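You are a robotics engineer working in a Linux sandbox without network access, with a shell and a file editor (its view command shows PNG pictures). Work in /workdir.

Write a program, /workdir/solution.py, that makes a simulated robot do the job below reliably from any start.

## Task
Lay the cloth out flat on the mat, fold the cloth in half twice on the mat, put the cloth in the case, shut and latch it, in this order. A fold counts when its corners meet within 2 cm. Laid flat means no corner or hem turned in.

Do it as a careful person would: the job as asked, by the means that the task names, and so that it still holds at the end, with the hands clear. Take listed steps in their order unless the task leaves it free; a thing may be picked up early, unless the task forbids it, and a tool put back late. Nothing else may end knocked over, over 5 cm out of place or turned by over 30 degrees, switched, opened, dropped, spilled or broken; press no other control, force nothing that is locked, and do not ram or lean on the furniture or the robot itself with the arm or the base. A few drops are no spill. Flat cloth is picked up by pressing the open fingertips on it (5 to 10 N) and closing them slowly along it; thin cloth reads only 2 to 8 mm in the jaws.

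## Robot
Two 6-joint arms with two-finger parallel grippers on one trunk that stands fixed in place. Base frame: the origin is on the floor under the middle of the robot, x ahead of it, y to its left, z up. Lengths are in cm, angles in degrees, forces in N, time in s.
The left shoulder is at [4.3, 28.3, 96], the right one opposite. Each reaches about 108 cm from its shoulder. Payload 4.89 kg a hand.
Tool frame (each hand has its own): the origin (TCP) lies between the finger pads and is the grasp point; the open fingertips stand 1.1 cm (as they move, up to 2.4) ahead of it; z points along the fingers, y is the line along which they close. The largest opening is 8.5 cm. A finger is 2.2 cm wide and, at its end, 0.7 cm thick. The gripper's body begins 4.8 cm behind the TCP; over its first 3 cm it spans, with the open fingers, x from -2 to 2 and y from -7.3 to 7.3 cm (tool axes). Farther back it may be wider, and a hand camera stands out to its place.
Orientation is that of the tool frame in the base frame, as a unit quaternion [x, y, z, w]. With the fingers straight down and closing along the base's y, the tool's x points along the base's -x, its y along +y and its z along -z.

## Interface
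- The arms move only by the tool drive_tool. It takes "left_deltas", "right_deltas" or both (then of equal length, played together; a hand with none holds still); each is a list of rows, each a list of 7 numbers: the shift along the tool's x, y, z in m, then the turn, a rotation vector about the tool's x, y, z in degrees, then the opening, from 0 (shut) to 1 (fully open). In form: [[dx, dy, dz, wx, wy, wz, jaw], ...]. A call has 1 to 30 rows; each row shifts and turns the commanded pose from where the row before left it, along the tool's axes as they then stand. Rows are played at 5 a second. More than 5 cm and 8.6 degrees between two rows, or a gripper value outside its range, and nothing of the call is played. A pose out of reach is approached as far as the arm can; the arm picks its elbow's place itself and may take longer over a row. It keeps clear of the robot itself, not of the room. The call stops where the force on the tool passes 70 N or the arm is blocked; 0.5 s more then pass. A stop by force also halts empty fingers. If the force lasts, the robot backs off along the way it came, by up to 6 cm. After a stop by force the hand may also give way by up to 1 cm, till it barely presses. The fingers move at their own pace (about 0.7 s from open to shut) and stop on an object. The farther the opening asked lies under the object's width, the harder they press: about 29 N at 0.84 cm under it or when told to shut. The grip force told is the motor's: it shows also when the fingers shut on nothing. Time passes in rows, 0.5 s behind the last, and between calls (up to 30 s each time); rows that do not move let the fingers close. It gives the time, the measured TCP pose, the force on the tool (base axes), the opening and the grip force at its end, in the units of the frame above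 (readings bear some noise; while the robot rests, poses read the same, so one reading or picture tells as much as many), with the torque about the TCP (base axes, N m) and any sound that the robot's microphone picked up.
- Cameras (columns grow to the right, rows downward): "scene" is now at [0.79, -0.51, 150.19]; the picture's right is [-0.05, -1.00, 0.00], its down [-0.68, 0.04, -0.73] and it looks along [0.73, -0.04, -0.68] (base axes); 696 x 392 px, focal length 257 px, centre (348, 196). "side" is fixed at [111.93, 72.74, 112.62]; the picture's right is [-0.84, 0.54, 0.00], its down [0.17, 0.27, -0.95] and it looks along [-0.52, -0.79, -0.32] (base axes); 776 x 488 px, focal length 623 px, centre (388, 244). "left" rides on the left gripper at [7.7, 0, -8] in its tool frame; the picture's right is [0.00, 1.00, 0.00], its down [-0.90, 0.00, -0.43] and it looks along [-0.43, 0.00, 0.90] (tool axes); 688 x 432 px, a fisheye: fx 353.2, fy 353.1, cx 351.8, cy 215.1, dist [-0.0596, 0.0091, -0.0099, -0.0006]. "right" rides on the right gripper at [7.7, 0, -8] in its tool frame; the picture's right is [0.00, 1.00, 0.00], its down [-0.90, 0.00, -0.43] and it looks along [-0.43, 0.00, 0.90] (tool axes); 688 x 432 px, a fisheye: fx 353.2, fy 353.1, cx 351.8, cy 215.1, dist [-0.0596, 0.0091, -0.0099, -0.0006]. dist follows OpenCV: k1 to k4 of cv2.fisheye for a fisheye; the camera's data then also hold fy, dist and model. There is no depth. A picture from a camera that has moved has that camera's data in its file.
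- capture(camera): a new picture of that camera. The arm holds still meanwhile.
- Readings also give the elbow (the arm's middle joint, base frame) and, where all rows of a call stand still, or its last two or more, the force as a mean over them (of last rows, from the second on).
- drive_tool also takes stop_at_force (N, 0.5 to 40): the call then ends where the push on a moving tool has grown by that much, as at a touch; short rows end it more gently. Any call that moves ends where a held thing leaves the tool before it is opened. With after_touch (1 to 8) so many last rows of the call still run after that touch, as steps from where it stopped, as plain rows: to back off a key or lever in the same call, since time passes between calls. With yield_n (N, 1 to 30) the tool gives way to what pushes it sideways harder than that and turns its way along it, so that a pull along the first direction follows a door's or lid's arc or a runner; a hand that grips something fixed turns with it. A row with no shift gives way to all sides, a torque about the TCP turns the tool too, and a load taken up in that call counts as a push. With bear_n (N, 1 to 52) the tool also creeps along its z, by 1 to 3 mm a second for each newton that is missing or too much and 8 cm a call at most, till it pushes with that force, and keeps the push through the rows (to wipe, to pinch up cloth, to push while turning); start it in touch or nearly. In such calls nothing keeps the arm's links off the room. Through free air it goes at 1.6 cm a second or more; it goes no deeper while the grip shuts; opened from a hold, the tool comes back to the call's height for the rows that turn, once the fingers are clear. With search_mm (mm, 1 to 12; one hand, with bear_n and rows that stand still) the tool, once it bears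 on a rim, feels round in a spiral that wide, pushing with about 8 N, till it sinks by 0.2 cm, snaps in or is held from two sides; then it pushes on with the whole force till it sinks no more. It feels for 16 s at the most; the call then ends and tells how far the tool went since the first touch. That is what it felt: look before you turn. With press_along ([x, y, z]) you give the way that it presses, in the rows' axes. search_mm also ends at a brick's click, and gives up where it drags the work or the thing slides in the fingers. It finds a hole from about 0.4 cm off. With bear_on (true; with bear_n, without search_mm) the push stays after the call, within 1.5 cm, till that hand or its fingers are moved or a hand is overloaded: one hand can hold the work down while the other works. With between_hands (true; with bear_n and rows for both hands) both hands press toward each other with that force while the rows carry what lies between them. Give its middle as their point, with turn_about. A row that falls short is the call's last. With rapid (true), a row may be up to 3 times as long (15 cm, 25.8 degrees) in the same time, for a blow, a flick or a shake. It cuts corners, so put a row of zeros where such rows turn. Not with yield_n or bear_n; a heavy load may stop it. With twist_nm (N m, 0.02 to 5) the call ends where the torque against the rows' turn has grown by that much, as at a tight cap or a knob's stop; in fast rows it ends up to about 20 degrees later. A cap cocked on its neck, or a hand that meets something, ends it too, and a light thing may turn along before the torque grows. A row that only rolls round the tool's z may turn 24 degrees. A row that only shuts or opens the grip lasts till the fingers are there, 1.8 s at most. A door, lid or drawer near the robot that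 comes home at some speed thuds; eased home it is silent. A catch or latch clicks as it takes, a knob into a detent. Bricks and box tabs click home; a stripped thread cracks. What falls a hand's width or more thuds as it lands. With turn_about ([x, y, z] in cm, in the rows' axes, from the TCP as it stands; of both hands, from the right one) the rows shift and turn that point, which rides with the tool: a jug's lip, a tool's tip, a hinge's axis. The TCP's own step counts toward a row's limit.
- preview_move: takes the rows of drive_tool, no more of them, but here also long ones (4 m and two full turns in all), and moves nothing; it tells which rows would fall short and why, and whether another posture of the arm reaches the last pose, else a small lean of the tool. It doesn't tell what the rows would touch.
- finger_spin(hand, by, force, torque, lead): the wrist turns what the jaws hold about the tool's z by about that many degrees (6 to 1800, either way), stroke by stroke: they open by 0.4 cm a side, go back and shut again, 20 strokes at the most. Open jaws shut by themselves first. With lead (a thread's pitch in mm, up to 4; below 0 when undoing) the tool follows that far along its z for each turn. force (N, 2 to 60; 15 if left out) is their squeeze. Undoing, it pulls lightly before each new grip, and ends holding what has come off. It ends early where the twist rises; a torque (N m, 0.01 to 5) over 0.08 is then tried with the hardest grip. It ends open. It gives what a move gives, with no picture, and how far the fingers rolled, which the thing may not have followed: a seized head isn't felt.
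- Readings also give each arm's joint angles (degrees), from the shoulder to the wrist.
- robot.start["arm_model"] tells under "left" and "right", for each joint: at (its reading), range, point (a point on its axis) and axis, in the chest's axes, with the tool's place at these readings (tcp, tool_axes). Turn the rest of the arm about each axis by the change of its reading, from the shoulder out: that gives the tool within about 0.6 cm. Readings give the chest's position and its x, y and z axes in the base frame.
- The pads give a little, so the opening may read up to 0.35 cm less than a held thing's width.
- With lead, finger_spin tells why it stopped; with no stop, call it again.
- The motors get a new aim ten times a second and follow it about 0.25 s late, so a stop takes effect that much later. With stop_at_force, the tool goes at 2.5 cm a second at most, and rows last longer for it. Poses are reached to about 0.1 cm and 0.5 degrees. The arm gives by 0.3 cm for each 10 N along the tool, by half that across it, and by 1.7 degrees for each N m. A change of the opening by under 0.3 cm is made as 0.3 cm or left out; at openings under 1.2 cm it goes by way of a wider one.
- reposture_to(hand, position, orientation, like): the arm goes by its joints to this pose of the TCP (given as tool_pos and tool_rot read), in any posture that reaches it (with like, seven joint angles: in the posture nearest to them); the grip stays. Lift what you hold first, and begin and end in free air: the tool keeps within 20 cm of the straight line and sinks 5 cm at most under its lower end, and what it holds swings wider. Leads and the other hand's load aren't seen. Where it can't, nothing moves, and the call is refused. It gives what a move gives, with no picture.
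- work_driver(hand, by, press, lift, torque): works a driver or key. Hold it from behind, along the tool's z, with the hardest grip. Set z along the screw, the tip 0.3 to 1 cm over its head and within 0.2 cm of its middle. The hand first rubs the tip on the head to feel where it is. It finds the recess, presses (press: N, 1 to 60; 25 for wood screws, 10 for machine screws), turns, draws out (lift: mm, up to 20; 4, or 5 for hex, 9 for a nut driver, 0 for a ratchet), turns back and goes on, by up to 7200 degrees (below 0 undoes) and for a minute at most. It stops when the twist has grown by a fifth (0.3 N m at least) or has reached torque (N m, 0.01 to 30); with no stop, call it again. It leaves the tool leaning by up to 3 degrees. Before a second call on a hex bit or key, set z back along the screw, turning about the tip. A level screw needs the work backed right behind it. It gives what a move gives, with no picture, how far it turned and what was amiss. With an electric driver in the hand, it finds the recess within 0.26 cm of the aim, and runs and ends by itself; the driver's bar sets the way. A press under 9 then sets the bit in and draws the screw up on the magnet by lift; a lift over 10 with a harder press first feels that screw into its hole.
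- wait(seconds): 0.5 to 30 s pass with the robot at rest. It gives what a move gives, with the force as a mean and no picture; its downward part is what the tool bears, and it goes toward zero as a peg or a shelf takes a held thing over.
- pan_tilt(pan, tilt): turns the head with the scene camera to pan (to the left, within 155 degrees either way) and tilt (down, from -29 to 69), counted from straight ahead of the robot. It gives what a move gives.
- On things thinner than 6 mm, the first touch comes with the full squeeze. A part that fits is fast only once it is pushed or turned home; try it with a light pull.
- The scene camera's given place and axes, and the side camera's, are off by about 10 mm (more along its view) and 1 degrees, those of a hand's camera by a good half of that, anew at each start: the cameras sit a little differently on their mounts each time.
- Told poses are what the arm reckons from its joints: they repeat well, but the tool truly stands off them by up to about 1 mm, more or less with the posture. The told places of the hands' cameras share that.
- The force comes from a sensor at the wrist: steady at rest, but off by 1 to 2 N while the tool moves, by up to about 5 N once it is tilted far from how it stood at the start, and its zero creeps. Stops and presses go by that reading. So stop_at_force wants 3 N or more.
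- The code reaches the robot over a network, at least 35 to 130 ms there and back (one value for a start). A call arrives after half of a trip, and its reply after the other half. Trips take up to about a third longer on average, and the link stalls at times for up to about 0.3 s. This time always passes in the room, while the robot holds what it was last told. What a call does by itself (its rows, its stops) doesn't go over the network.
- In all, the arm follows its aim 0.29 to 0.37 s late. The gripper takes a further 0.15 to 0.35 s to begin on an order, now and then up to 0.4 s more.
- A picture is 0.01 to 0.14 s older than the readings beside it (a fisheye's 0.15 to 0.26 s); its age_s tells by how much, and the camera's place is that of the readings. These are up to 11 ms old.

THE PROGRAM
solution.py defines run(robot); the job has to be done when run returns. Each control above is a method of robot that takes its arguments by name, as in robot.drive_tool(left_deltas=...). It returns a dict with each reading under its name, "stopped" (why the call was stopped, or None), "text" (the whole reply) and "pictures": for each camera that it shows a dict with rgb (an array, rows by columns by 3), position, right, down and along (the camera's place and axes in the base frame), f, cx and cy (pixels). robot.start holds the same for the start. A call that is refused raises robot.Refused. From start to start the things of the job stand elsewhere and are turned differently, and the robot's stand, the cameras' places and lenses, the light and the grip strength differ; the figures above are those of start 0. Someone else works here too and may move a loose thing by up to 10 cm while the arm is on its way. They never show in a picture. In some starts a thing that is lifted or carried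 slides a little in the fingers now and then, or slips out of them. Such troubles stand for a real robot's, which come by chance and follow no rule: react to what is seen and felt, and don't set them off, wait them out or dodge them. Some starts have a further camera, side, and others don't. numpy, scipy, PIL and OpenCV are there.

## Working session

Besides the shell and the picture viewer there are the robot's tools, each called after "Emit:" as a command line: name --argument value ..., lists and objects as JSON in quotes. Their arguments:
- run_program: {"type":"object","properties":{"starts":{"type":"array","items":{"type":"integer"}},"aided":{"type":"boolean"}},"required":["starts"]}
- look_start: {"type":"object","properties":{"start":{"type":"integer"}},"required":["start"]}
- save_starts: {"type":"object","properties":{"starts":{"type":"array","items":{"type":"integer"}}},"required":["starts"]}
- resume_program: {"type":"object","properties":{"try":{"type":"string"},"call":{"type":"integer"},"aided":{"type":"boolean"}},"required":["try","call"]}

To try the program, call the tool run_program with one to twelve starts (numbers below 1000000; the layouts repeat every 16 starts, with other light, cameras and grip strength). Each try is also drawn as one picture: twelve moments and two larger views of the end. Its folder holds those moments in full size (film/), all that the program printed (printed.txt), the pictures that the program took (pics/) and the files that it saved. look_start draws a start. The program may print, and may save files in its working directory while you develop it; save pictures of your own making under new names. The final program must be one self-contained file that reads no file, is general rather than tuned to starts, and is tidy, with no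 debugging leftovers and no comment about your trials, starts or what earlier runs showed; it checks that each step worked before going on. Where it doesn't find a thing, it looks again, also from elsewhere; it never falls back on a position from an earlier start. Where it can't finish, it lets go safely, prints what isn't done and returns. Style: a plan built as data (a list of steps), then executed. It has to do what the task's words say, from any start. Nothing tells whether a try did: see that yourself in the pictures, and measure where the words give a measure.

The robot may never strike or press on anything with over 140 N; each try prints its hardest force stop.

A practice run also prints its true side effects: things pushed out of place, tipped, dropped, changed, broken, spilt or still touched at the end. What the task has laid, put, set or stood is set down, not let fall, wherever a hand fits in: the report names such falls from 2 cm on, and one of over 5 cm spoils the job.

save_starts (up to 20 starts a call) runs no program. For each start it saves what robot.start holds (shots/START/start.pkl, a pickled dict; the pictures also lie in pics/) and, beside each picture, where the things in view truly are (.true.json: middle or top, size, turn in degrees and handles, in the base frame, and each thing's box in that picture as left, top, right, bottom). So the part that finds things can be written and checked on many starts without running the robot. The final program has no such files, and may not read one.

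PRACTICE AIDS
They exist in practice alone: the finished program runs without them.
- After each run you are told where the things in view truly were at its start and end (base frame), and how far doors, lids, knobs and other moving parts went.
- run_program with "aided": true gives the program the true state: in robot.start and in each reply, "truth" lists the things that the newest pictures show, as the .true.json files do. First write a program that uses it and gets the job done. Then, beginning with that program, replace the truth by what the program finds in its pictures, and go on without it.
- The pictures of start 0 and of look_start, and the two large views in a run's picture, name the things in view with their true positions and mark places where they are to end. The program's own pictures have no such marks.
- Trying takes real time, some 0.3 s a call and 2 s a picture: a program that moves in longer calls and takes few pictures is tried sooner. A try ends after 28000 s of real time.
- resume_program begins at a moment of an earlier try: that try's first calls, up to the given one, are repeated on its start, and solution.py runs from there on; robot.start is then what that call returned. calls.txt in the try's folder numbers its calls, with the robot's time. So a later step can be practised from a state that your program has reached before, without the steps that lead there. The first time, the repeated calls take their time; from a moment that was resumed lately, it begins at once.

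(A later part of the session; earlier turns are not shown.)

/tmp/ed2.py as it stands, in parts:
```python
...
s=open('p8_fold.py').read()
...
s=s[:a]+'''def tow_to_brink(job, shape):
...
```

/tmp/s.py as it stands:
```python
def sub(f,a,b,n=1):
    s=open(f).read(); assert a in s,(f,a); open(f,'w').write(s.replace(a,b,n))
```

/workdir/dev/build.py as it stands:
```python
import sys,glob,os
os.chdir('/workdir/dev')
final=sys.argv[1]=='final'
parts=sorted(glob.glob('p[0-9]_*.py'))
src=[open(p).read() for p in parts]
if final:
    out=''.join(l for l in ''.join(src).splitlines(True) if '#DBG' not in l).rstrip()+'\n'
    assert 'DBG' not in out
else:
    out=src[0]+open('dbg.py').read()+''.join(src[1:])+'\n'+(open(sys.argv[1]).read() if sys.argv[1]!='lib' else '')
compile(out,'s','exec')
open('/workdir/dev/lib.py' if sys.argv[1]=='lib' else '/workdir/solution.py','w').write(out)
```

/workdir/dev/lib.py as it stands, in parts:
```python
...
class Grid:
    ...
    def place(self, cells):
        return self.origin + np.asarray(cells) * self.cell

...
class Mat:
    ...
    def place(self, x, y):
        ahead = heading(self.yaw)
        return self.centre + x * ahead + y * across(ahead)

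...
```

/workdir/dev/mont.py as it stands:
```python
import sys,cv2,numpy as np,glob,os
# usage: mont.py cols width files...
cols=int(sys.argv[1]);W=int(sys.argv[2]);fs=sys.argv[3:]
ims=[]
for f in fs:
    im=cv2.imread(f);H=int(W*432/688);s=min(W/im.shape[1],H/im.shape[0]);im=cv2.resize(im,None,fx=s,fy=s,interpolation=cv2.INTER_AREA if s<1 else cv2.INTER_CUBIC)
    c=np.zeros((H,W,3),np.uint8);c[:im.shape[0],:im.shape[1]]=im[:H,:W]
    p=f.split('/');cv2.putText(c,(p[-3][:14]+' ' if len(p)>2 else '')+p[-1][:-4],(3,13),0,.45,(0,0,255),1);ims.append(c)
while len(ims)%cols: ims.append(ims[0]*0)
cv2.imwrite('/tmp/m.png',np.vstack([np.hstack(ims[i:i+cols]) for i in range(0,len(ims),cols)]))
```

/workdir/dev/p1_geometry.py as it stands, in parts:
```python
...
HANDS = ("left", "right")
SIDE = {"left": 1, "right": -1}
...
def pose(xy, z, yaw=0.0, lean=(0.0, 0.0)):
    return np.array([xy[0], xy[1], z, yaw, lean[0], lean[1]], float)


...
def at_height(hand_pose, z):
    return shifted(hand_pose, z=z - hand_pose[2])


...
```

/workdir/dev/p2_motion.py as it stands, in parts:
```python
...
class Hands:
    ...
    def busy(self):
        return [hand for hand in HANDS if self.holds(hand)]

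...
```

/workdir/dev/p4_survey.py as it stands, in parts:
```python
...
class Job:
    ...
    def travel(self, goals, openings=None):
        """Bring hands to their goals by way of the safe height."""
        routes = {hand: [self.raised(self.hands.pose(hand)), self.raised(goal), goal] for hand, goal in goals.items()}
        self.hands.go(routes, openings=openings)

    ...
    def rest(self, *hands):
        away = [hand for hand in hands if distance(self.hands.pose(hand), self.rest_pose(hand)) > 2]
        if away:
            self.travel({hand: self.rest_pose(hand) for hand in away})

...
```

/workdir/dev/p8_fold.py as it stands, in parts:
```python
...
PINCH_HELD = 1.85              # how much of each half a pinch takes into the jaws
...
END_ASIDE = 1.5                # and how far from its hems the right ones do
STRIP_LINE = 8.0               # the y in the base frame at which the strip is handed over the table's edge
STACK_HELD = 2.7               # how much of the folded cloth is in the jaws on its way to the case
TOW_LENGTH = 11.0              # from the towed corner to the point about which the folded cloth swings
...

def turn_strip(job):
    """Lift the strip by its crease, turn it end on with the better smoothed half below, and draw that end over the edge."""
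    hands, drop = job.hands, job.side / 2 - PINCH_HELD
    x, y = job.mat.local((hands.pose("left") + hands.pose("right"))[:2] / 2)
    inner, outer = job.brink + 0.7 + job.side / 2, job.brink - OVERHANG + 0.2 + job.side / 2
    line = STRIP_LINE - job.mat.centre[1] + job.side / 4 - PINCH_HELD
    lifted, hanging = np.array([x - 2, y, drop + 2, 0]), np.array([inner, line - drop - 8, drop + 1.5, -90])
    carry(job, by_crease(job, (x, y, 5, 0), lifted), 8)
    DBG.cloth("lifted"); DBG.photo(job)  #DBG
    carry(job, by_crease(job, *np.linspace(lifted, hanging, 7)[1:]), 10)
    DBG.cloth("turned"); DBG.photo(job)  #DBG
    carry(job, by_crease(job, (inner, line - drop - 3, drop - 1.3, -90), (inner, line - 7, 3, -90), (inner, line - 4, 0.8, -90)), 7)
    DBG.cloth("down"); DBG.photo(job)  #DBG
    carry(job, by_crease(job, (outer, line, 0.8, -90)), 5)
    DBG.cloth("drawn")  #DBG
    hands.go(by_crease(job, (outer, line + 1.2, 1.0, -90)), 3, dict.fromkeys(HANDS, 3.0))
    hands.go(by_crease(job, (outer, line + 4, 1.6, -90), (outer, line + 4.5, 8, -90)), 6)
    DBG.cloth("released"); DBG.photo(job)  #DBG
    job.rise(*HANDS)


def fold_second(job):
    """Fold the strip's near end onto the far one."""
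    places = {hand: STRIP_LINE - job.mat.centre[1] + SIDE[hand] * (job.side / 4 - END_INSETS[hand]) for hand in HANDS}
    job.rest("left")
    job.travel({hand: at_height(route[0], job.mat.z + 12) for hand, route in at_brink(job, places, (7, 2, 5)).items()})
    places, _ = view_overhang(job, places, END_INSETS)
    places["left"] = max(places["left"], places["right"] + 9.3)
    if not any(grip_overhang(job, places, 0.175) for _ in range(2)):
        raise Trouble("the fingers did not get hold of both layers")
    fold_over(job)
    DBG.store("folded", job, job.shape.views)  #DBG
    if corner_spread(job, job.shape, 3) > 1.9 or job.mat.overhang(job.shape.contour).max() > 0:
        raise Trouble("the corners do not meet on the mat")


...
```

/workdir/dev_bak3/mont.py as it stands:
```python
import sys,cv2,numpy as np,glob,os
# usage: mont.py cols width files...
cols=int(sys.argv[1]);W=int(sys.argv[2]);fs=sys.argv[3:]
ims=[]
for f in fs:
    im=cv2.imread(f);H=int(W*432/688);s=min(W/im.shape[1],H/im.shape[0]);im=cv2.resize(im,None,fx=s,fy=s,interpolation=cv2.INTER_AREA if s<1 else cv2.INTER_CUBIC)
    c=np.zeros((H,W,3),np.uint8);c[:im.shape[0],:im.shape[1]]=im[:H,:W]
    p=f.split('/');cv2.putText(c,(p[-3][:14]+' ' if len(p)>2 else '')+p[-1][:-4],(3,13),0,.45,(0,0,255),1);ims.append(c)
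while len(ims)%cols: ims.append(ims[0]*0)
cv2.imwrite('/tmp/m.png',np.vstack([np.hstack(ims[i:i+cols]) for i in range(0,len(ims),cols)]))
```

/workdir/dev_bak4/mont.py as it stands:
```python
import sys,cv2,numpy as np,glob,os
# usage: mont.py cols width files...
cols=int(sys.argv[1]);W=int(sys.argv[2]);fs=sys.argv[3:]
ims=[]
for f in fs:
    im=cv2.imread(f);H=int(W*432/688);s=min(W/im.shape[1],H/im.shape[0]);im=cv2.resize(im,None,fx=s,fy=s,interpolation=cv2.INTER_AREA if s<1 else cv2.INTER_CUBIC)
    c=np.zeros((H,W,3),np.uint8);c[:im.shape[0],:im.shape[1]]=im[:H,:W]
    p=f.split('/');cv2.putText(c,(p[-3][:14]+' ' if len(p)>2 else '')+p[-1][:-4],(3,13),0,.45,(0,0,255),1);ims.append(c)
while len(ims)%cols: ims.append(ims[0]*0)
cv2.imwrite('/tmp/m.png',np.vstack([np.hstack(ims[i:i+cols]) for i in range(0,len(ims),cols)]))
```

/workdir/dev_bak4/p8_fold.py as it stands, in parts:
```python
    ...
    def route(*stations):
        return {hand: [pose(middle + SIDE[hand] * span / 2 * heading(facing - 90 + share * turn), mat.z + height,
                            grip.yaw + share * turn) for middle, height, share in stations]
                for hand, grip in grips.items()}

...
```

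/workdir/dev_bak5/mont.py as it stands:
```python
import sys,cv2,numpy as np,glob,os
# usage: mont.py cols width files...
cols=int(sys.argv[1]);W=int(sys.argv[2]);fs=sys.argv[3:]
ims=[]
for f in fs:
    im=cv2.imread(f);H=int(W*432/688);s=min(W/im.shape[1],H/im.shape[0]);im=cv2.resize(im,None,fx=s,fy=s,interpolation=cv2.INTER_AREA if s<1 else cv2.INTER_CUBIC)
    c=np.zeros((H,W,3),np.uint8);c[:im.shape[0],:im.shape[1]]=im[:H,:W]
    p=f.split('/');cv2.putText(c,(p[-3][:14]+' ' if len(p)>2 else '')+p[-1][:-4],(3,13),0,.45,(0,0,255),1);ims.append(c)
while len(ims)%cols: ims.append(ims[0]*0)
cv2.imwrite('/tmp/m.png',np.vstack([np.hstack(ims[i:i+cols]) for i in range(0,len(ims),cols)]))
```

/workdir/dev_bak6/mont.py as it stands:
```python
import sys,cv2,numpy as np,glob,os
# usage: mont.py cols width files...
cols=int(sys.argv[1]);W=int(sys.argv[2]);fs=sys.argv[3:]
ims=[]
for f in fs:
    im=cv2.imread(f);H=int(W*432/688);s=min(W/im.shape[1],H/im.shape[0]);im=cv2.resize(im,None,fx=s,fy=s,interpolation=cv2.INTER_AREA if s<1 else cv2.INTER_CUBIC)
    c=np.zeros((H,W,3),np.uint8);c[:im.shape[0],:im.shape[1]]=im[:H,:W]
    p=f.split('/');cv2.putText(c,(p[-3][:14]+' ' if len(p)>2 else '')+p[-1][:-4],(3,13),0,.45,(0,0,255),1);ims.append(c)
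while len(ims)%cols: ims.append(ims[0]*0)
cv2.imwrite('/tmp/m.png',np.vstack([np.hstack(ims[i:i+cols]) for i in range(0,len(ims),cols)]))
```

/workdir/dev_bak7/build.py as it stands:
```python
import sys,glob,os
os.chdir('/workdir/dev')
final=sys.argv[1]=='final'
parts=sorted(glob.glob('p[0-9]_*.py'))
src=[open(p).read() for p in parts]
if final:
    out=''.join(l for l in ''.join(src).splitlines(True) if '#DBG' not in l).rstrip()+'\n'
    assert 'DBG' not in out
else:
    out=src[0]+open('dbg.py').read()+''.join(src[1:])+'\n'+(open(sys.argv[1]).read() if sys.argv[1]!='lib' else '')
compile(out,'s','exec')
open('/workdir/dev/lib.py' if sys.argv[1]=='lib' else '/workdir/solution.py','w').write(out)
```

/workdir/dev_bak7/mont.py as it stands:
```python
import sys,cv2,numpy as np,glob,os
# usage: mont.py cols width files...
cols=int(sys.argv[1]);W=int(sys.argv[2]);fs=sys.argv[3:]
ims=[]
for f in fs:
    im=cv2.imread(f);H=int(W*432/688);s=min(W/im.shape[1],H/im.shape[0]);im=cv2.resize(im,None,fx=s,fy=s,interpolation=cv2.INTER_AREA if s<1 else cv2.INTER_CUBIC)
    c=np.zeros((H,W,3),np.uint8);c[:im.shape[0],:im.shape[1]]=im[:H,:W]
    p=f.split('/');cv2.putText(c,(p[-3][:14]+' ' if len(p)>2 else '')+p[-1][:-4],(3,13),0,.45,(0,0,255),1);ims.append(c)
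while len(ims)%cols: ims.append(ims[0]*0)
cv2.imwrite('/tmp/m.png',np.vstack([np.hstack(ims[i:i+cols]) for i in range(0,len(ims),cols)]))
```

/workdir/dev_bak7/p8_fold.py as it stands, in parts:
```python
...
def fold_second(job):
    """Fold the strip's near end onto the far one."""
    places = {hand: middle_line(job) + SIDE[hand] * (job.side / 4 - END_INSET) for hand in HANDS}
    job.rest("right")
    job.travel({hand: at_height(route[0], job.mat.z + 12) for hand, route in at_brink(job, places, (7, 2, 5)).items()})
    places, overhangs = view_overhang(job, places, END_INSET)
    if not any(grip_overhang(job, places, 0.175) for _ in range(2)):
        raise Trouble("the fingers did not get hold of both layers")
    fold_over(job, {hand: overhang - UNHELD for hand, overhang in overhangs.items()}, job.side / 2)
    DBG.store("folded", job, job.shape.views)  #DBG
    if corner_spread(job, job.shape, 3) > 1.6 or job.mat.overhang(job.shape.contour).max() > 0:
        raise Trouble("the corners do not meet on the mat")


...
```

```bash
cd /workdir/dev; cat p5_shape.py p9_case.py; cat e54.py e59.py
```

```text
# ---------------------------------------------------------------- the cloth as it is seen

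BLUNT = 0.9                    # a corner that falls so far short of its sides' crossing is turned in


class Shape:
    """The cloth's silhouette at one level, as all given views agree on it."""

    def __init__(self, job, views, grid, z=None):
        self.grid, self.views = grid, views
        z = z or job.mat.z + 0.2
        kinds = np.array([view.from_above(grid, z) for view in views])
        for view, layer in zip(views, kinds):
            latch = job.case.place(LATCH_FRONT + 1.2, 0, LATCH_HEIGHT + 0.6)
            near = np.linalg.norm(grid.points - view.shadow(latch[None] - view.position, z), axis=2) < 3.8
            layer[near & (layer == YELLOW)] = UNSEEN
        kinds[(kinds == TABLE) & (job.mat.overhang(grid.points) < -1)] = OTHER_THING
        bare = ((kinds == TABLE) | (kinds == MAT)).any(axis=0)
        yellow = (kinds == YELLOW).any(axis=0) & ~bare
        streak = int(np.ceil(0.4 / grid.cell))
        self.mask = largest_patch(~thick(~yellow, streak) & ~bare)
        self.hidden = thick(~bare & ~self.mask, streak)
        self.contour = grid.place(outline(self.mask))
        self.points = grid.points[self.mask]
        self.area = len(self.points) * grid.cell ** 2

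    @property
    def middle(self):
        return self.points.mean(axis=0)

    def inward(self, point, radius=4.0):
        """From a point of the outline into the cloth."""
        return unit(self.points[np.linalg.norm(self.points - point, axis=1) < radius].mean(axis=0) - point)

    def angles(self, radius):
        """The angle that the cloth fills round each point of the outline."""
        cells = int(round(radius / self.grid.cell))
        disc = cv2.getStructuringElement(cv2.MORPH_ELLIPSE, (2 * cells + 1,) * 2).astype(np.float32)
        filled = cv2.filter2D((self.hidden | self.mask).astype(np.float32), -1, disc / disc.sum())
        return 360 * filled[tuple(outline(self.mask).T)]

    def tips(self):
        """The outline's jutting points, the sharpest first."""
        if not self.area:
            return []
        score = self.angles(1.5) + self.angles(4.5)
        tips = []
        for index in np.argsort(score):
            if score[index] < 300 and all(distance(self.contour[index], tip) > 4 for tip in tips):
                tips.append(self.contour[index])
        return tips

    def tip_near(self, point, within):
        """The jutting point that is nearest to a given one, or None."""
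        tips = [tip for tip in self.tips() if distance(tip, point) < within]
        return min(tips, key=lambda tip: distance(tip, point), default=None)

    def edge_near(self, point, inward):
        """Where a finger that passes the point on its way inward meets the cloth."""
        offsets = self.points - point
        depths = offsets[np.abs(offsets @ across(inward)) < 1.1] @ inward
        depths = depths[np.abs(depths) < 4]
        if not len(depths) or depths.min() < -3.8:
            raise Trouble("the cloth is no longer where it was")
        return point + depths.min() * inward

    def box(self):
        """The corners of the smallest rectangle round the cloth: near left, far left, far right, near right."""
        centre, size, yaw = cv2.minAreaRect(self.contour.astype(np.float32))
        ahead = heading(wrap(yaw, 90))
        axes = np.array([ahead, across(ahead)])
        half = np.abs((self.contour - centre) @ axes.T).max(axis=0)
        return centre + np.array([(-1, 1), (1, 1), (1, -1), (-1, -1)]) * half @ axes

    def quad(self):
        """The points of the outline that reach farthest into the corners of its box."""
        box = self.box()
        diagonals = [unit(box[i] - box[i - 1]) + unit(box[i] - box[i - 3]) for i in range(4)]
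        return np.array([self.contour[np.argmax(self.contour @ way)] for way in diagonals])

    def corners(self):
        """Where straight lines along the four sides cross, in the order of the box."""
        box = self.box()
        lines = []
        for start, end in zip(box, np.roll(box, -1, axis=0)):
            along, length = unit(end - start), distance(start, end)
            way, out = (self.contour - start) @ along, (self.contour - start) @ across(along)
            own = (np.abs(way / length - 0.5) < 0.38) & (out > -4)
            slope, offset = np.polyfit(way[own], out[own], 1) if own.sum() > 5 else (0, 0)
            normal = across(along) - slope * along
            lines.append([*normal, normal @ start + offset])
        pairs = np.stack([lines, np.roll(lines, 1, axis=0)], axis=1)
        return np.linalg.solve(pairs[..., :2], pairs[..., 2:])[..., 0]

    def gaps(self, points):
        """How far each of the points is from the outline."""
        return np.array([np.linalg.norm(self.contour - point, axis=1).min() for point in points])


def side_lengths(corners):
    """The lengths of the left, far, right and near sides."""
    return np.linalg.norm(corners - np.roll(corners, -1, axis=0), axis=1)


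def look_at_cloth(job, point, hands=HANDS):
    """The cloth's shape, seen from two sides by the hands that are free."""
    views = []
    spots = {hand: [point + (-2, 13 * SIDE[hand])] for hand in hands}
    if len(hands) == 1:
        spots[hands[0]].append(point + (-4, 1 * SIDE[hands[0]]))
    for turn in range(3 - len(hands)):
        job.travel({hand: job.hands.arm[hand].drawn_in(job.view_pose(spots[hand][turn], 36)) for hand in hands},
                   dict.fromkeys(hands, FULL_OPENING))
        views += job.eyes.look(*hands)
    shape = Shape(job, views, Grid(point, (60, 76), 0.15))
    if shape.area < 50:
        raise Trouble("the cloth is not where it was")
    DBG.cloth("look"); DBG.log("area", round(shape.area))  #DBG
    DBG.top("look", Grid(shape.middle, 40, 0.12), job.mat.z, views, shape.tips(), [])  #DBG
    return shape


def current_shape(job):
    """The cloth's shape as last seen or, if that is out of date, found anew from the head camera on."""
    shape, job.shape = job.shape, None
    if shape:
        return shape
    job.rest(*HANDS)
    for view in head_views(job):
        rough = Shape(job, [view], Grid(job.mat.place(8, 0), (76, 130), 0.5))
        if rough.area > 40:
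            return look_at_cloth(job, rough.middle, HANDS if abs(rough.middle[1]) < 25 else
                                 ["left" if rough.middle[1] > 0 else "right"])
    raise Trouble("the cloth is nowhere to be seen")


def lies_flat(job, shape, leniency):
    """Whether the silhouette is a whole square on the mat, with no corner or hem turned in."""
    corners = shape.corners()
    sides = side_lengths(corners)
    diagonals = np.linalg.norm(corners[:2] - corners[2:], axis=1)
    DBG.log("flat?", sides, diagonals, "gaps", shape.gaps(corners), "hem", np.abs(outside_hull(shape.contour, corners)).max().round(2), "over", job.mat.overhang(shape.contour).max().round(1))  #DBG
    return (sides.min() > 0.8 * job.side and np.ptp(sides) < 1.0 * leniency and np.ptp(diagonals) < 2.0
            and shape.gaps(corners).max() < BLUNT
            and np.abs(outside_hull(shape.contour, corners)).max() < 0.7 * leniency
            and job.mat.overhang(shape.contour).max() < 0)


def corner_spread(job, shape, index):
    """How far apart the folded cloth's four corners are, which lie at the given corner of its silhouette.

    Layers that have shifted lengthen the sides that meet there, and blunt that corner.
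    """
    corners = shape.corners()
    excess = side_lengths(corners) - job.side / 2
    DBG.log("folded?", excess, "gaps", shape.gaps(corners), "out", outside_hull(shape.contour, corners).max().round(2), "area", round(shape.area / job.side ** 2, 3))  #DBG
    if np.abs(excess).max() > 2.5 or outside_hull(shape.contour, corners).max() > 1.3:
        return np.inf
    spread = 0.5 + 0.5 * (excess[index] + excess[index - 1]) + 1.3 * shape.gaps(corners)[index]
    DBG.log("SPREAD", round(spread, 2), DBG.gaps())  #DBG
    return spread


# ---------------------------------------------------------------- handling the case

def case_is_in_place(job):
    """Whether the right hand's camera shows the case where it was last seen."""
    view = job.eyes.look("right")[0]
    rays = case_outline(view)
    share = np.mean(np.abs(case_misfit(job.case, [(view, rays)])) < 0.8) if len(rays) > 20 else 0.0
    DBG.log("in place?", round(share, 2), len(rays))  #DBG
    if share < 0.6: DBG.save("moved", view.picture["rgb"][:, :, ::-1])  #DBG
    return share >= 0.5


def check_case_in_place(job):
    if not case_is_in_place(job):
        raise Trouble("the case has been moved")


def carrying_route(job, goal):
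    """Poses of the right hand, on a side wall, that take the case from its place to a goal."""
    case, arm = job.case, job.hands.arm["right"]
    turn = wrap(goal.yaw - case.yaw)
    options = []
    for turn in (turn, turn - np.copysign(360, turn)):
        shares = np.linspace(0, 1, 3 + int(abs(turn) / 15))
        cases = [replace(case, centre=case.centre + share * (goal.centre - case.centre), yaw=case.yaw + share * turn)
                 for share in shares]
        for wall in (-1, 1):
            for front, flip in ((-1.0, 180), (1.0, 0)):
                route = [pose(stage.place(front, wall * (CASE_HALF - 0.15)), case.z + 3.0,
                              wrap(case.yaw + flip) + share * turn) for stage, share in zip(cases, shares)]
                if arm.can_follow(route):
                    room = min(arm.clearance(shifted(step, z=up), stage.lid_surface())
                               for step, stage in zip(route, cases) for up in (0, 6, 12))
                    options.append((min(room, 3) - abs(turn) / 200, room, route))
    DBG.log("carry options", [round(o[1], 1) for o in options])  #DBG
    if not options or max(option[1] for option in options) < 0:
        return None
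    return max(options, key=lambda option: option[0])[2]


def move_case(job, goal):
    """Carry the open case by a side wall, just clear of the table, and set it down at the goal."""
    hands = job.hands
    for _ in range(4):
        if distance(job.case.centre, goal.centre) < 2.5 and abs(wrap(job.case.yaw - goal.yaw)) < 12:
            return
        halfway = replace(goal, yaw=job.case.yaw + wrap(goal.yaw - job.case.yaw) / 2)
        stage, route = next(((stage, route) for stage in (goal, halfway) if (route := carrying_route(job, stage))),
                            (None, None))
        if route is None:
            raise Trouble("the hand cannot take the case")
        job.travel({"right": shifted(route[0], z=9)}, {"right": 5.0})
        check_case_in_place(job)
        hands.go({"right": shifted(route[0], z=4)}, openings={"right": 3.0})
        if hands.touch({"right": route[0]}, 5.0):
            raise Trouble("the fingers met the case's rim")
        job.home = job.home or job.case
        hands.set_opening({"right": 0})
        hands.go({"right": shifted(route[0], z=0.9)}, 4)
        if hands.holds("right"):
            hands.go({"right": [shifted(step, z=0.9) for step in route[1:]]}, 10)
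            hands.touch({"right": route[-1]}, 8.0)
            job.case = replace(job.case, centre=stage.centre, yaw=stage.yaw)
        hands.set_opening({"right": 3.0})
        find_case(job)
    raise Trouble("the case did not get to its place")


def clear_mat(job):
    """Set the case aside, its lid turned away, so that the hands have room over the mat."""
    job.rest("left")
    find_case(job)
    move_case(job, replace(job.case, centre=job.mat.place(-5, -45), yaw=job.mat.yaw + 90))


def return_case(job):
    """Put the case back where it stood."""
    job.rest("left")
    find_case(job, free_lid=True)
    move_case(job, job.home or job.case)


LID_GAP = 2.8                  # the jaws' opening round the lid


def lid_route(case, corner, swing, flip):
    """Poses with the jaws loosely round a front corner of the lid, from open to nearly shut.

    The hand leans ever more toward the given side, so that the lid rests on the lower finger.
    """
    outward = heading(case.yaw + corner * swing)
    route = []
    for angle in np.linspace(case.lid - 3.5, 3, 12):
        lean = np.radians(np.clip(92 - angle, 0, 48))
        along = np.append(-np.sin(lean) * outward, -np.cos(lean))
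        spot = case.on_lid(LID_LENGTH - 1.4, corner * (CASE_HALF - 1.4), 0, angle)
        normal = case.on_lid(0, 0, 1, angle) - case.on_lid(0, 0, 0, angle)
        closing = unit(normal - (normal @ along) * along)
        axes = np.column_stack([np.cross(flip * closing, along), flip * closing, along])
        route.append(pose_of(spot + closing * LID_GAP / 2 - TIP * along, axes))
    route = np.array(route)
    route[:, 3] = np.degrees(np.unwrap(np.radians(route[:, 3])))
    return [*route, shifted(route[-1], *(3.5 * outward))]


def shut_lid(job):
    """Tip the lid over and ease it down."""
    hands = job.hands
    find_case(job, free_lid=True)
    if job.case.lid > 70:
        routes = (lid_route(job.case, corner, swing, flip)
                  for swing in (0, 45, 90, 120) for corner in (-1, 1) for flip in (-1, 1))
        route = next(filter(hands.arm["right"].can_follow, routes), None)
        if route is None:
            raise Trouble("the lid is out of reach")
        job.travel({"right": shifted(route[0], z=5)}, {"right": LID_GAP})
        check_case_in_place(job)
        if hands.touch({"right": route[0]}):
            raise Trouble("the fingers met the lid's edge")
        hands.go({"right": route[1:-2]}, 10)
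        hands.go({"right": route[-2:]}, 3)
        DBG.log("lid sounds", hands.heard("thud"))  #DBG
        job.case = replace(job.case, lid=0.0)
        find_case(job, free_lid=True)
    if job.case.lid > 5:
        raise Trouble("the lid is not shut")
    job.case = replace(job.case, lid=0.0)


def latch_is_shut(job):
    """Whether, seen from above, the yellow latch lies flat against the case's front."""
    case = job.case
    point = case.place(LATCH_FRONT + 1)[:2]
    yaw = wrap(case.yaw - 90, 180)
    job.travel({"right": job.view_pose(point, 18, yaw)}, {"right": FULL_OPENING})
    view = job.eyes.look("right")[0]
    grid = Grid(point, 10, 0.1)
    yellow = grid.points[largest_patch(view.from_above(grid, case.z + LATCH_HEIGHT + 1) == YELLOW)]
    if len(yellow) < 50:
        raise Trouble("the latch is not where it was")
    reach = np.percentile((yellow - case.centre) @ heading(case.yaw), 99)
    DBG.log("latch reach", round(reach, 2), DBG.truth.get("case latch", {}).get("now")); DBG.top("latch", grid, case.z + LATCH_HEIGHT + 1, [view])  #DBG
    return reach < LATCH_FRONT + LATCH_LENGTH / 2


def shut_latch(job):
    """Sweep the shut fingers up along the latch's tip until it clicks home."""
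    hands, arm = job.hands, job.hands.arm["right"]
    if latch_is_shut(job):
        return
    case = job.case
    yaw = wrap(case.yaw, 180)
    start = arm.within_reach(pose(case.place(LATCH_FRONT + LATCH_LENGTH + 2.4), case.z + 0.9, yaw), heading(yaw))
    start[:2] += 2 * np.radians(start[4:])
    inward = -heading(case.yaw)
    job.travel({"right": shifted(start, *-inward, z=8)}, {"right": 0})
    check_case_in_place(job)
    hands.go({"right": [shifted(start, *-inward), start]}, 6)
    hands.trace({"right": [shifted(start, *(3.8 * inward), z=3.9)]}, 2)
    DBG.log("click", hands.heard("click"))  #DBG
    hands.go({"right": shifted(start, z=7)}, 8)
    find_case(job)
    if not latch_is_shut(job):
        raise Trouble("the latch did not take")


# ---------------------------------------------------------------- the plan

def withdraw(job):
    job.rest(*HANDS)


PLAN = [
    # what is to be done, how, and from which step to go on after a setback
    ("find the mat", survey_mat, survey_mat),
    ("find the table's edge", survey_brink, survey_brink),
    ("make room on the mat", clear_mat, clear_mat),
    ("lay the cloth out flat", spread_cloth, spread_cloth),
    ("fold the cloth once", fold_first, spread_cloth),
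    ("fold the cloth again", fold_second, spread_cloth),
    ("put the cloth in the case", stow_cloth, spread_cloth),
    ("put the case back", return_case, return_case),
    ("shut the lid", shut_lid, shut_lid),
    ("latch the lid", shut_latch, shut_lid),
    ("bring the hands clear", withdraw, withdraw),
]
MOST_SETBACKS = 12


def release_safely(job):
    """Bring the free hands clear, lay whatever is still held on the mat, and let go."""
    hands = job.hands
    for _ in range(3):
        try:
            for hand in sorted(set(HANDS) - set(hands.busy()), key=lambda hand: -hands.pose(hand)[2]):
                job.rest(hand)
            if hands.busy():
                lay_on_mat(job)
            return
        except (Trouble, job.robot.Refused) as trouble:
            print(f"While letting go: {trouble}.")
            DBG.log("RELEASE", trouble)  #DBG


def execute(job, index=0):
    """Work through the plan; after a setback, go on from the step that mends it."""
    actions = [action for _, action, _ in PLAN]
    while index < len(PLAN):
        name, action, mending = PLAN[index]
        DBG.state(job, str(index)); DBG.log("STEP", name)  #DBG
        if DBG.stop(index): return  #DBG
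        try:
            action(job)
            index, job.retries = index + 1, 0
            index = DBG.next(index)  #DBG
        except (Trouble, job.robot.Refused) as trouble:
            print(f"Setback in '{name}': {trouble}.")
            DBG.log("TROUBLE", trouble)  #DBG
            job.setbacks += 1
            job.retries += 1
            index = actions.index(mending)
            release_safely(job)
            if job.setbacks > MOST_SETBACKS:
                print("Not done: " + "; ".join(name for name, _, _ in PLAN[index:]) + ".")
                return
            if DBG.give_up(job.setbacks): return  #DBG
    DBG.cloth("end")  #DBG
    print("The cloth is folded and in the case, which is shut and latched.")


def run(robot):
    robot = DBG.wrap(robot)  #DBG
    execute(Job(robot))
def run(robot):
    DBG.limit=1100; DBG.loop=True
    try: execute(Job(DBG.wrap(robot)))
    except TimeUp: print('time up')
def run(robot):
    DBG.most=1
    job=DBG.load(DBG.wrap(robot), '/workdir/runs/079_start53/state_4_158.pkl')
    DBG.stop_at=7; execute(job,4)
```

```bash
cd /workdir/dev; cat > /tmp/ed.py <<'EOF'
exec(open('/tmp/s.py').read())
sub('p8_fold.py','''    job.rest("left")
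    job.travel({hand: at_height(route[0], job.mat.z + 12)''','''    job.rest("right")
    job.travel({hand: at_height(route[0], job.mat.z + 12)''')
sub('p9_case.py','''    for _ in range(3):
        try:
            for hand in sorted(set(HANDS) - set(hands.busy()), key=lambda hand: -hands.pose(hand)[2]):''','''    for order in (-1, 1, -1):
        try:
            for hand in sorted(set(HANDS) - set(hands.busy()), key=lambda hand: order * hands.pose(hand)[2]):''')
EOF
python3 /tmp/ed.py; python3 build.py e59.py; rm -f /tmp/lock*
```

```text
(no output)
```

Emit:
resume_program --try "079_start53" --call 158 --aided true

```text
start 53: the program ran to its end; ended at 433 s after 66 calls; force stops 0; side effects: none; picture: runs/099_start53/film.png
truly, at the start (base frame, cm): cloth middle [83.2, 34.0, 75.6], its own corners [[90.8, 39.0, 74.1], [88.7, 31.2, 74.1], [74.1, 25.0, 74.1], [86.0, 38.8, 79.0]], 30% lying open; mat top [86.0, 0.0, 74.2], turned -90.0 degrees; case top [76.9, -27.3, 74.5], turned 7.0 degrees; case lid middle [75.2, -14.4, 88.9], turned to 112.0 degrees (shut 0.0, open 112.0); case middle [77.0, -27.8, 77.0], turned 7.0 degrees; case latch middle [78.4, -38.6, 78.4], turned to 75.0 degrees (shut 0.0, open 75.0)
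truly, at the end (base frame, cm): cloth middle [80.3, -5.7, 74.5], its own corners [[74.6, -12.6, 75.3], [75.3, -11.1, 74.4], [73.4, -12.0, 74.4], [74.4, -11.9, 74.3]], 26% lying open; mat top [86.0, 0.0, 74.2], turned -90.0 degrees; case top [81.2, -44.9, 74.4], turned -180.0 degrees; case lid middle [81.2, -58.1, 88.7], turned to 112.0 degrees (shut 0.0, open 112.0)
truly, parts that move: case lid turns from 0 (shut) to 112 (open) degrees: 112 at the start, 112 to 112 on the way, 112 at the end; case latch turns from 0 (shut) to 75 (open) degrees: 75 at the start, 75 to 75 on the way, 75 at the end
Setback in 'fold the cloth again': the corners do not meet on the mat.
```

```bash
cd /workdir; grep -v "  view\|saved" runs/099_start53/log.txt | tail -45 | cut -c1-260; ls runs/099_start53 runs/099_start53/pics | head -80
```

```text
[187 361s]   drive  l [89.2 -6.9 87.6  0.3 20.3  0.1] w0.20 F[-0.8  0.3  0.2] | r [65.9 -7.  87.6  0.6 19.8 -0. ] w0.20 F[ 0.  -0.5  1.2]  
[187 361s] TRUE cloth turned [[63.9, -7.8, 76.2], [65.5, -4.4, 76.0], [91.8, -7.3, 76.1], [91.1, -7.4, 76.2]] top 89.7 d01,12,23,30,02,13=[ 3.8 26.5  0.7 27.2 27.9 25.8] open 0.12
[189 366s]   drive  l [89.2  9.  74.9  0.3 -0.5 -0.1] w0.20 F[-0.4 -0.6  0.3] | r [65.9  9.  74.9 -0.1  0.   0. ] w0.20 F[ 0.6 -0.3  0.5]  
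[189 366s] TRUE cloth down [[63.7, -2.8, 74.1], [65.5, -1.3, 74.1], [91.7, -3.1, 74.3], [91.0, -2.9, 74.4]] top 76.5 d01,12,23,30,02,13=[ 2.3 26.3  0.7 27.3 28.  25.6] open 0.49
[191 368s]   drive  l [86.1 13.  74.9 -0.1  0.1 -0.1] w0.20 F[ 0.5 -0.4  0.2] | r [62.8 12.9 75.   0.3  0.   0. ] w0.20 F[ 0.7 -0.1 -0.6]  
[191 368s] TRUE cloth drawn [[60.9, 1.2, 73.0], [62.4, 2.1, 72.7], [88.7, 0.9, 74.3], [88.0, 1.1, 74.4]] top 76.6 d01,12,23,30,02,13=[ 1.8 26.4  0.7 27.1 27.8 25.7] open 0.48
[192 370s]   drive  l [86.1 14.2 75.2  0.3  0.1 -0.1] w3.00 F[ 0.  -0.5  0. ] | r [62.8 14.1 75.1  0.3  0.  -0.1] w3.00 F[0.4 0.  0.1]  
[193 372s]   drive  l [86.1 17.5 82.1  0.5  0.2  0.3] w3.00 F[ 0.   0.5 -0.5] | r [62.8 17.4 82.2  0.3  0.   0. ] w3.00 F[ 0.5  0.3 -0.5]  
[193 372s] TRUE cloth released [[61.1, 1.2, 72.8], [62.6, 2.0, 72.6], [88.7, 0.9, 74.3], [88.0, 1.0, 74.4]] top 75.2 d01,12,23,30,02,13=[ 1.7 26.2  0.7 26.9 27.6 25.5] open 0.50
[195 375s]   drive  l [ 86.1  17.6 103.1   0.5   0.6  -0.2] w3.00 F[-0.2  0.2 -0.8] | r [ 62.8  17.3 103.2   0.3   0.    0. ] w3.00 F[ 0.4  0.1 -0.3]  
[195 375s] STEP fold the cloth again
[196 380s]   drive  l [ 86.1  17.5 103.1   0.5   0.5  -0.2] w3.00 F[ 0.2  0.2 -0.3] | r [ 50.  -47.  108.8  -0.    0.1   0.5] w3.00 F[-1.1  0.6  0.5]  
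[197 386s]   drive  l [ 57.6  13.   86.1 -99.5  63.6 -18.6] w3.00 F[-0.4  0.4  0.5] | r [ 57.6   3.3  85.9 100.2  63.   19.1] w3.00 F[-3.3 -1.6  3.3]  
[198 387s]   drive  l [ 57.5  13.   78.2 -99.   63.1 -18.2] w5.00 F[-0.3 -0.5  0. ] | r [57.5  3.5 78.2 99.4 63.1 18.8] w5.00 F[-2.7 -1.4  2.3]  
[201 387s] TRUE cloth at brink [[61.1, 1.2, 72.8], [62.6, 2.0, 72.6], [88.7, 0.9, 74.3], [88.0, 1.0, 74.4]] top 75.2 d01,12,23,30,02,13=[ 1.7 26.2  0.7 26.9 27.6 25.5] open 0.50
[201 387s] places [13.33  3.58] [13.64  3.28] [2.8  2.21] brink [63.13 -0.17]
[202 391s]   drive  l [ 64.8  13.3  72.9 -98.8  63.4 -17.2] w6.80 F[-0.6 -0.3  0. ] | r [64.9  3.3 72.9 99.7 63.1 18.4] w6.80 F[-2.8 -1.6  3.1]  
[203 393s]   drive  l [ 64.7  13.3  76.7 -98.8  63.4 -17.2] w6.80 F[-0.5 -0.3 -0.9] | r [64.8  3.3 76.6 99.3 63.6 17.8] w6.80 F[-2.5 -2.   2.3]  
[204 393s] TRUE cloth brushed [[61.0, 1.2, 75.0], [62.6, 2.1, 74.0], [88.7, 0.9, 74.3], [88.0, 1.0, 74.4]] top 75.9 d01,12,23,30,02,13=[ 2.1 26.1  0.7 27.  27.7 25.4] open 0.51
[205 395s]   drive  l [ 62.6  13.5  74.4 -98.6  63.6 -17.5] w0.24 F[0.1 0.4 1.8] | r [62.7  3.2 74.6 99.2 63.9 18. ] w0.24 F[-1.3 -1.5  7.2]  
[205 395s] FACE [0.24, 0.24] [array([62.59, 13.47, 74.36]), array([62.65,  3.17, 74.62])]
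[205 395s] TRUE cloth face [[60.7, 1.3, 75.5], [62.3, 2.6, 74.6], [88.5, 0.9, 74.3], [87.8, 1.0, 74.4]] top 75.5 d01,12,23,30,02,13=[ 2.2 26.3  0.7 27.1 27.8 25.6] open 0.51
[206 396s]   drive  l [ 63.   13.4  76.5 -98.6  63.4 -17.5] w0.20 F[ 0.6 -0.3 -1.1] | r [63.1  3.  76.4 99.3 62.6 17.5] w0.20 F[-2.4 -1.8  1.9]  
[207 400s]   drive  l [ 73.5   1.  102.6 -90.1   0.3 -13.8] w0.20 F[ 0.2  0.9 -0.5] | r [ 73.6  -9.2 102.6  90.6   0.   14.5] w0.20 F[-1.   0.3 -0.5]  
[208 402s]   drive  l [ 66.7   1.1 102.2 -87.9 -14.8 -14.4] w0.20 F[ 0.6  0.2 -0.2] | r [ 66.7  -9.3 102.1  88.4 -14.7  14.1] w0.20 F[ 0.2  0.2 -1.8]  
[209 402s] TRUE cloth hanging [[67.3, -11.1, 104.0], [66.8, -9.9, 102.5], [68.1, -10.9, 76.4], [68.7, -10.9, 76.9]] top 104.2 d01,12,23,30,02,13=[ 2.  26.2  0.8 27.1 27.6 25.7] open 0.05
[209 402s] hand z 102.17041227008592
[210 408s]   drive  l [ 96.5   1.4  79.2 -89.7  17.2 -14. ] w0.20 F[ 0.  -0.1  0.8] | r [96.7 -9.3 79.1 90.3 10.  14. ] w0.20 F[-1.5  0.5  1. ]  
[211 410s]   drive  l [ 83.6   1.2  83.6 -90.8   7.4 -14. ] w0.20 F[ 0.1 -0.3  0.2] | r [83.6 -9.2 83.7 91.1  7.5 13.9] w0.20 F[-1.1  0.5 -0.4]  
[214 410s] TRUE cloth half laid [[83.4, -11.0, 85.7], [83.5, -9.7, 84.1], [73.7, -12.0, 74.4], [74.4, -11.9, 74.3]] top 85.8 d01,12,23,30,02,13=[ 2.1 14.   0.7 14.6 14.9 13.6] open 0.28
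[214 410s] ends [ 73.65   1.63  73.95 -12.07] [array([83.65,  1.18, 83.68]), array([83.64, -9.17, 83.73])]
[215 415s]   drive  l [ 76.3  -0.2  75.6 -94.9  49.1 -14.7] w0.20 F[-0.1  0.1  0.3] | r [ 76.5 -10.5  75.6  97.9  48.6  17.3] w0.20 F[-1.8 -0.5  2.8]  
[215 415s] TRUE cloth over [[75.0, -12.3, 76.9], [76.2, -11.0, 75.7], [73.7, -12.0, 74.3], [74.4, -11.9, 74.3]] top 77.0 d01,12,23,30,02,13=[2.1 3.  0.7 2.7 2.9 2.5] open 0.26
[215 415s] hands [array([76.28, -0.17, 75.6 ]), array([ 76.5 , -10.47,  75.57])]
[216 416s]   drive  l [ 76.3  -0.2  75.6 -94.9  49.1 -14.7] w1.60 F[-0.1  0.   0.4] | r [ 76.5 -10.5  75.6  97.9  48.7  17.3] w1.60 F[-1.8 -0.5  3. ]  
[217 419s]   drive  l [ 71.2  -0.3  80.6 -94.9  49.1 -14.7] w1.60 F[-0.6  0.   0.1] | r [ 71.5 -10.6  80.5  97.9  48.6  17.3] w1.60 F[-2.5 -0.6  2.1]  
[218 419s] TRUE cloth laid [[74.6, -12.6, 75.3], [75.3, -11.1, 74.4], [73.4, -12.0, 74.4], [74.4, -11.9, 74.3]] top 75.5 d01,12,23,30,02,13=[1.9 2.1 1.  1.2 1.6 1.2] open 0.26
[219 424s]   drive  l [ 75.8   7.7 110.2  -0.2   0.1  -0.1] w8.52 F[ 0.6 -0.3 -0.1] | r [ 75.7 -18.3 110.2  -0.    0.3   0.2] w8.52 F[0.4 0.9 0.1]  
[222 424s] TRUE cloth look [[74.6, -12.6, 75.3], [75.3, -11.1, 74.4], [73.4, -12.0, 74.4], [74.4, -11.9, 74.3]] top 75.5 d01,12,23,30,02,13=[1.9 2.1 1.  1.2 1.6 1.2] open 0.26
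[222 424s] area 205
[222 424s] folded? [0.3  0.43 0.59 0.53] gaps [0.28 0.12 0.36 0.87] out 0.26 area 0.27
[222 424s] SPREAD 2.2 d01,12,23,30,02,13=[1.9 2.1 1.  1.2 1.6 1.2] open 0.26
[222 424s] TROUBLE the corners do not meet on the mat
[223 429s]   drive  l [ 75.8   7.7 110.2  -0.2   0.1  -0.1] w8.52 F[ 0.3  0.2 -0.5] | r [ 49.9 -47.  109.4   0.1  -0.1  -0.2] w8.52 F[0.3 1.1 0.1]  
[224 433s]   drive  l [ 49.9  47.  109.4   0.2  -0.1   0.1] w8.52 F[ 0.6  0.2 -0.1] | r [ 49.9 -46.9 109.4   0.1  -0.1  -0.2] w8.52 F[0.4 1.2 0.5]  
runs/099_start53:
calls.txt
d001_look.jpg
d002_middle.jpg
d003_middle.jpg
d004_pinched.jpg
d005_pinched.jpg
d006_photo.jpg
d007_photo.jpg
d008_photo.jpg
d009_photo.jpg
d010_photo.jpg
d011_photo.jpg
d012_photo.jpg
d013_brink.jpg
d014_brink.jpg
d015_photo.jpg
d016_photo.jpg
d017_hemboth.jpg
d018_photo.jpg
d019_look.jpg
film
film.png
folded_222.pkl
log.txt
pics
printed.txt
solution.py
state_4_158.pkl
state_5_195.pkl

runs/099_start53/pics:
193_right.json
193_right.png
197_scene.json
197_scene.png
200_left.json
200_left.png
201_right.json
201_right.png
204_left.json
204_left.png
205_right.json
205_right.png
212_left.json
212_left.png
213_right.json
213_right.png
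215_side.json
215_side.png
217_side.json
217_side.png
220_side.json
220_side.png
223_side.json
223_side.png
225_side.json
225_side.png
227_side.json
227_side.png
231_side.json
231_side.png
238_left.json
238_left.png
239_right.json
239_right.png
242_right.json
242_right.png
248_side.json
248_side.png
252_left.json
252_left.png
253_right.json
253_right.png
257_side.json
257_side.png
261_left.json
261_left.png
262_right.json
262_right.png
```

```bash
cd /workdir; python3 dev/mont.py 3 660 runs/099_start53/d00[6-9]_photo.jpg runs/099_start53/d01[0-2]_photo.jpg runs/099_start53/d018_photo.jpg runs/099_start53/d019_look.jpg
```

```text
(no output)
```

View /tmp/m.png

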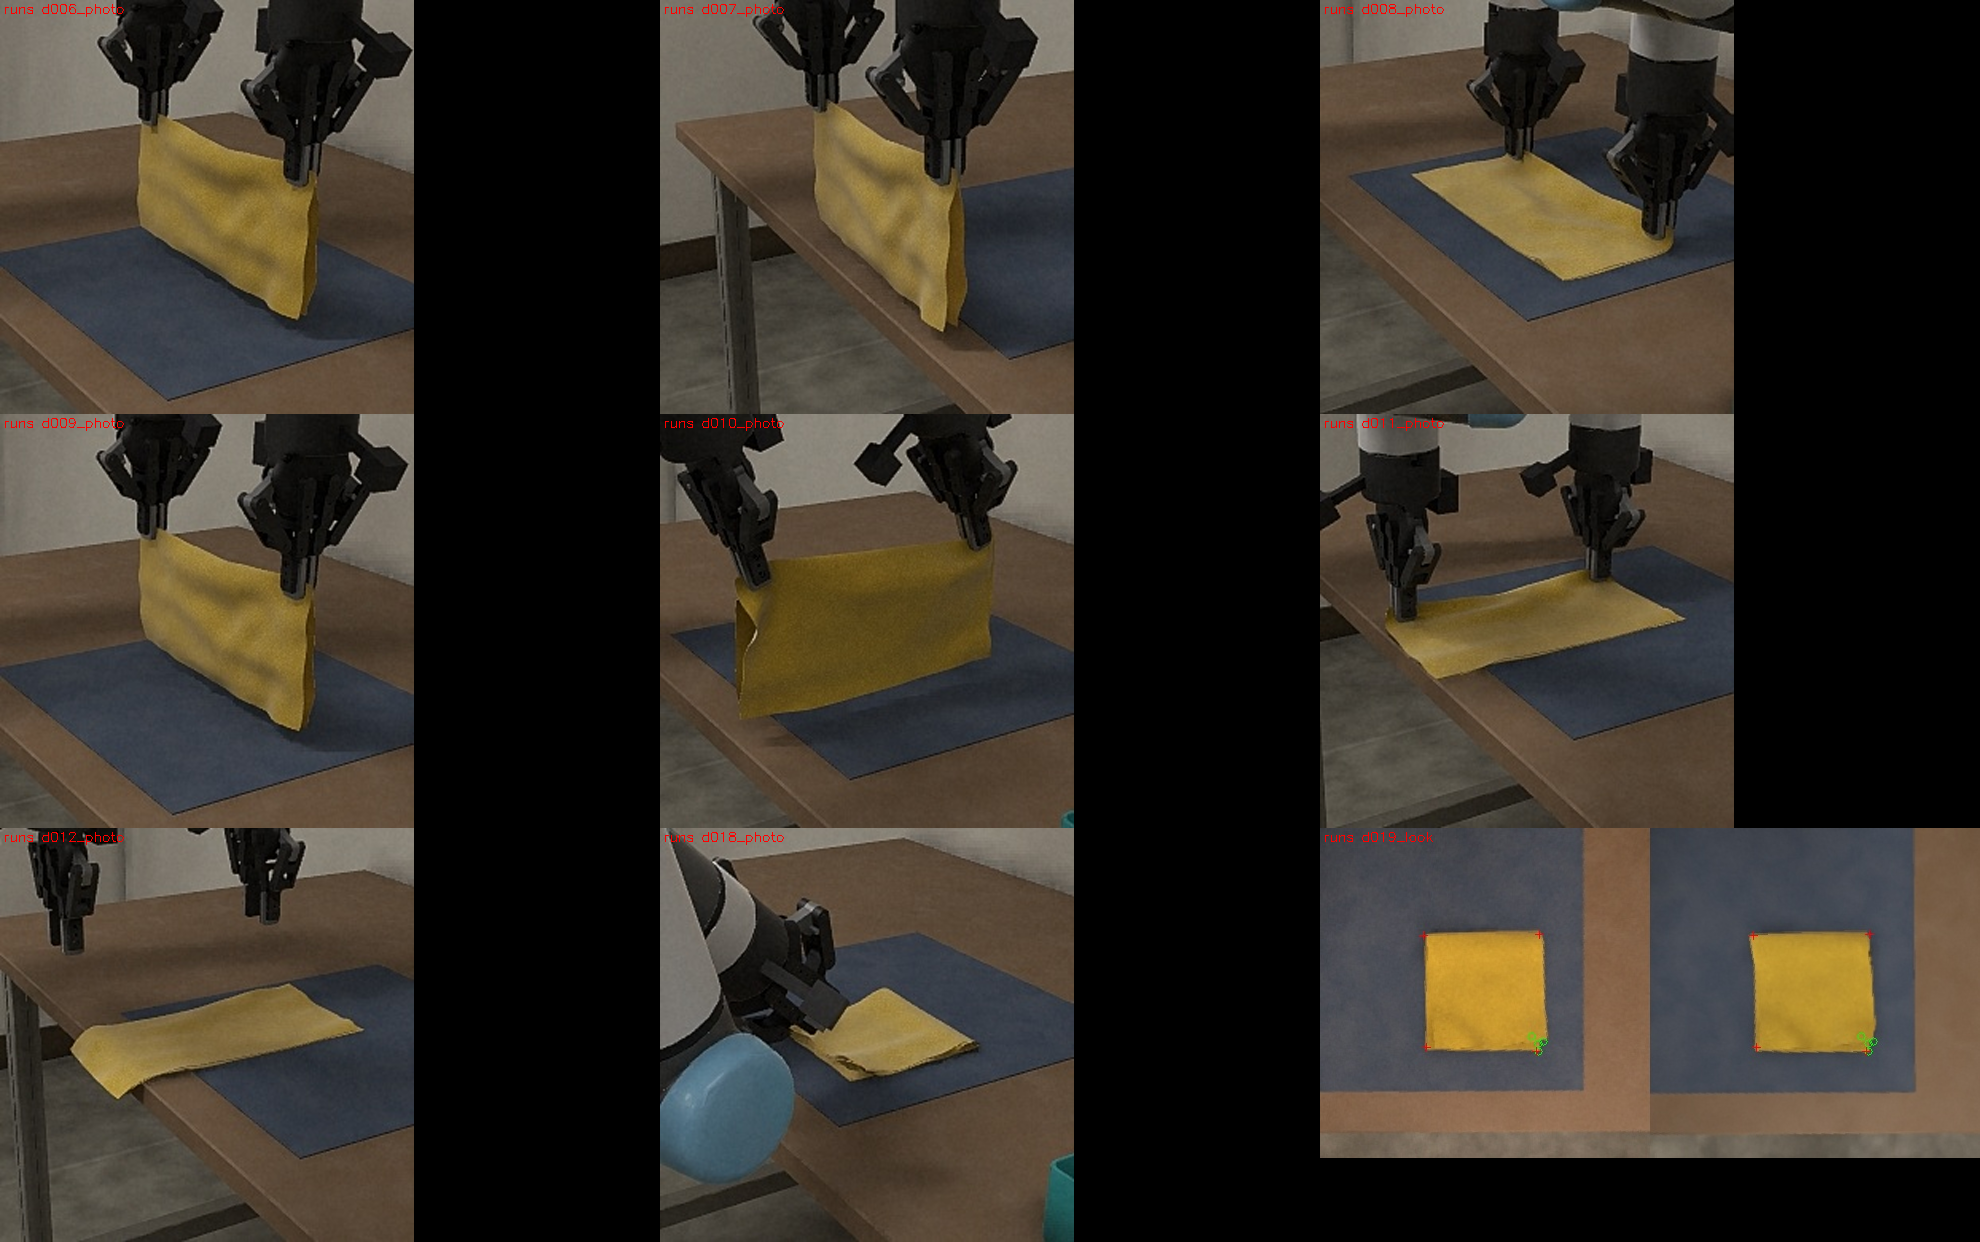

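```bash
cd /workdir/dev; cat > /tmp/ed.py <<'EOF'
exec(open('/tmp/s.py').read())
sub('p8_fold.py','''STRIP_LINE = 8.0               # the y in the base frame at which the strip is handed over the table's edge
''','')
sub('p8_fold.py','''def turn_strip(job):''','''def strip_line(job):
    """The y in the mat's axes at which the strip is laid end on, so that the left hand reaches its far end upright."""
    return np.interp(job.mat.place(job.brink, 0)[0], (58, 63), (11, 16)) - job.mat.centre[1]


def turn_strip(job):''')
sub('p8_fold.py','''    line = STRIP_LINE - job.mat.centre[1] + job.side / 4 - PINCH_HELD''','''    line = strip_line(job) + job.side / 4 - PINCH_HELD''')
sub('p8_fold.py','''np.array([inner, line - drop - 8, drop + 1.5, -90])''','''np.array([inner, line - drop - 7, drop + 1.5, -90])''')
sub('p8_fold.py','''{hand: STRIP_LINE - job.mat.centre[1] + SIDE''','''{hand: strip_line(job) + SIDE''')
EOF
python3 /tmp/ed.py; python3 build.py e59.py; rm -f /tmp/lock*
```

```text
(no output)
```

Emit:
resume_program --try "079_start53" --call 158 --aided true

```text
start 53: the program ran to its end; ended at 519 s after 112 calls; force stops 0; side effects: none; picture: runs/100_start53/film.png
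truly, at the start (base frame, cm): cloth middle [83.2, 34.0, 75.6], its own corners [[90.8, 39.0, 74.1], [88.7, 31.2, 74.1], [74.1, 25.0, 74.1], [86.0, 38.8, 79.0]], 30% lying open; mat top [86.0, 0.0, 74.2], turned -90.0 degrees; case top [76.9, -27.3, 74.5], turned 7.0 degrees; case lid middle [75.2, -14.4, 88.9], turned to 112.0 degrees (shut 0.0, open 112.0); case middle [77.0, -27.8, 77.0], turned 7.0 degrees; case latch middle [78.4, -38.6, 78.4], turned to 75.0 degrees (shut 0.0, open 75.0)
truly, at the end (base frame, cm): cloth middle [81.3, -45.8, 75.0], its own corners [[85.6, -38.4, 74.5], [85.4, -38.1, 74.9], [89.0, -45.8, 75.4], [90.2, -43.1, 76.6]], 29% lying open; mat top [86.0, 0.0, 74.2], turned -90.0 degrees; case top [81.2, -44.9, 74.4], turned -180.0 degrees; case lid middle [81.2, -58.1, 88.7], turned to 112.0 degrees (shut 0.0, open 112.0)
truly, parts that move: case lid turns from 0 (shut) to 112 (open) degrees: 112 at the start, 112 to 112 on the way, 112 at the end; case latch turns from 0 (shut) to 75 (open) degrees: 75 at the start, 75 to 75 on the way, 75 at the end
Setback in 'put the cloth in the case': the cloth has come unfolded in the case.
```

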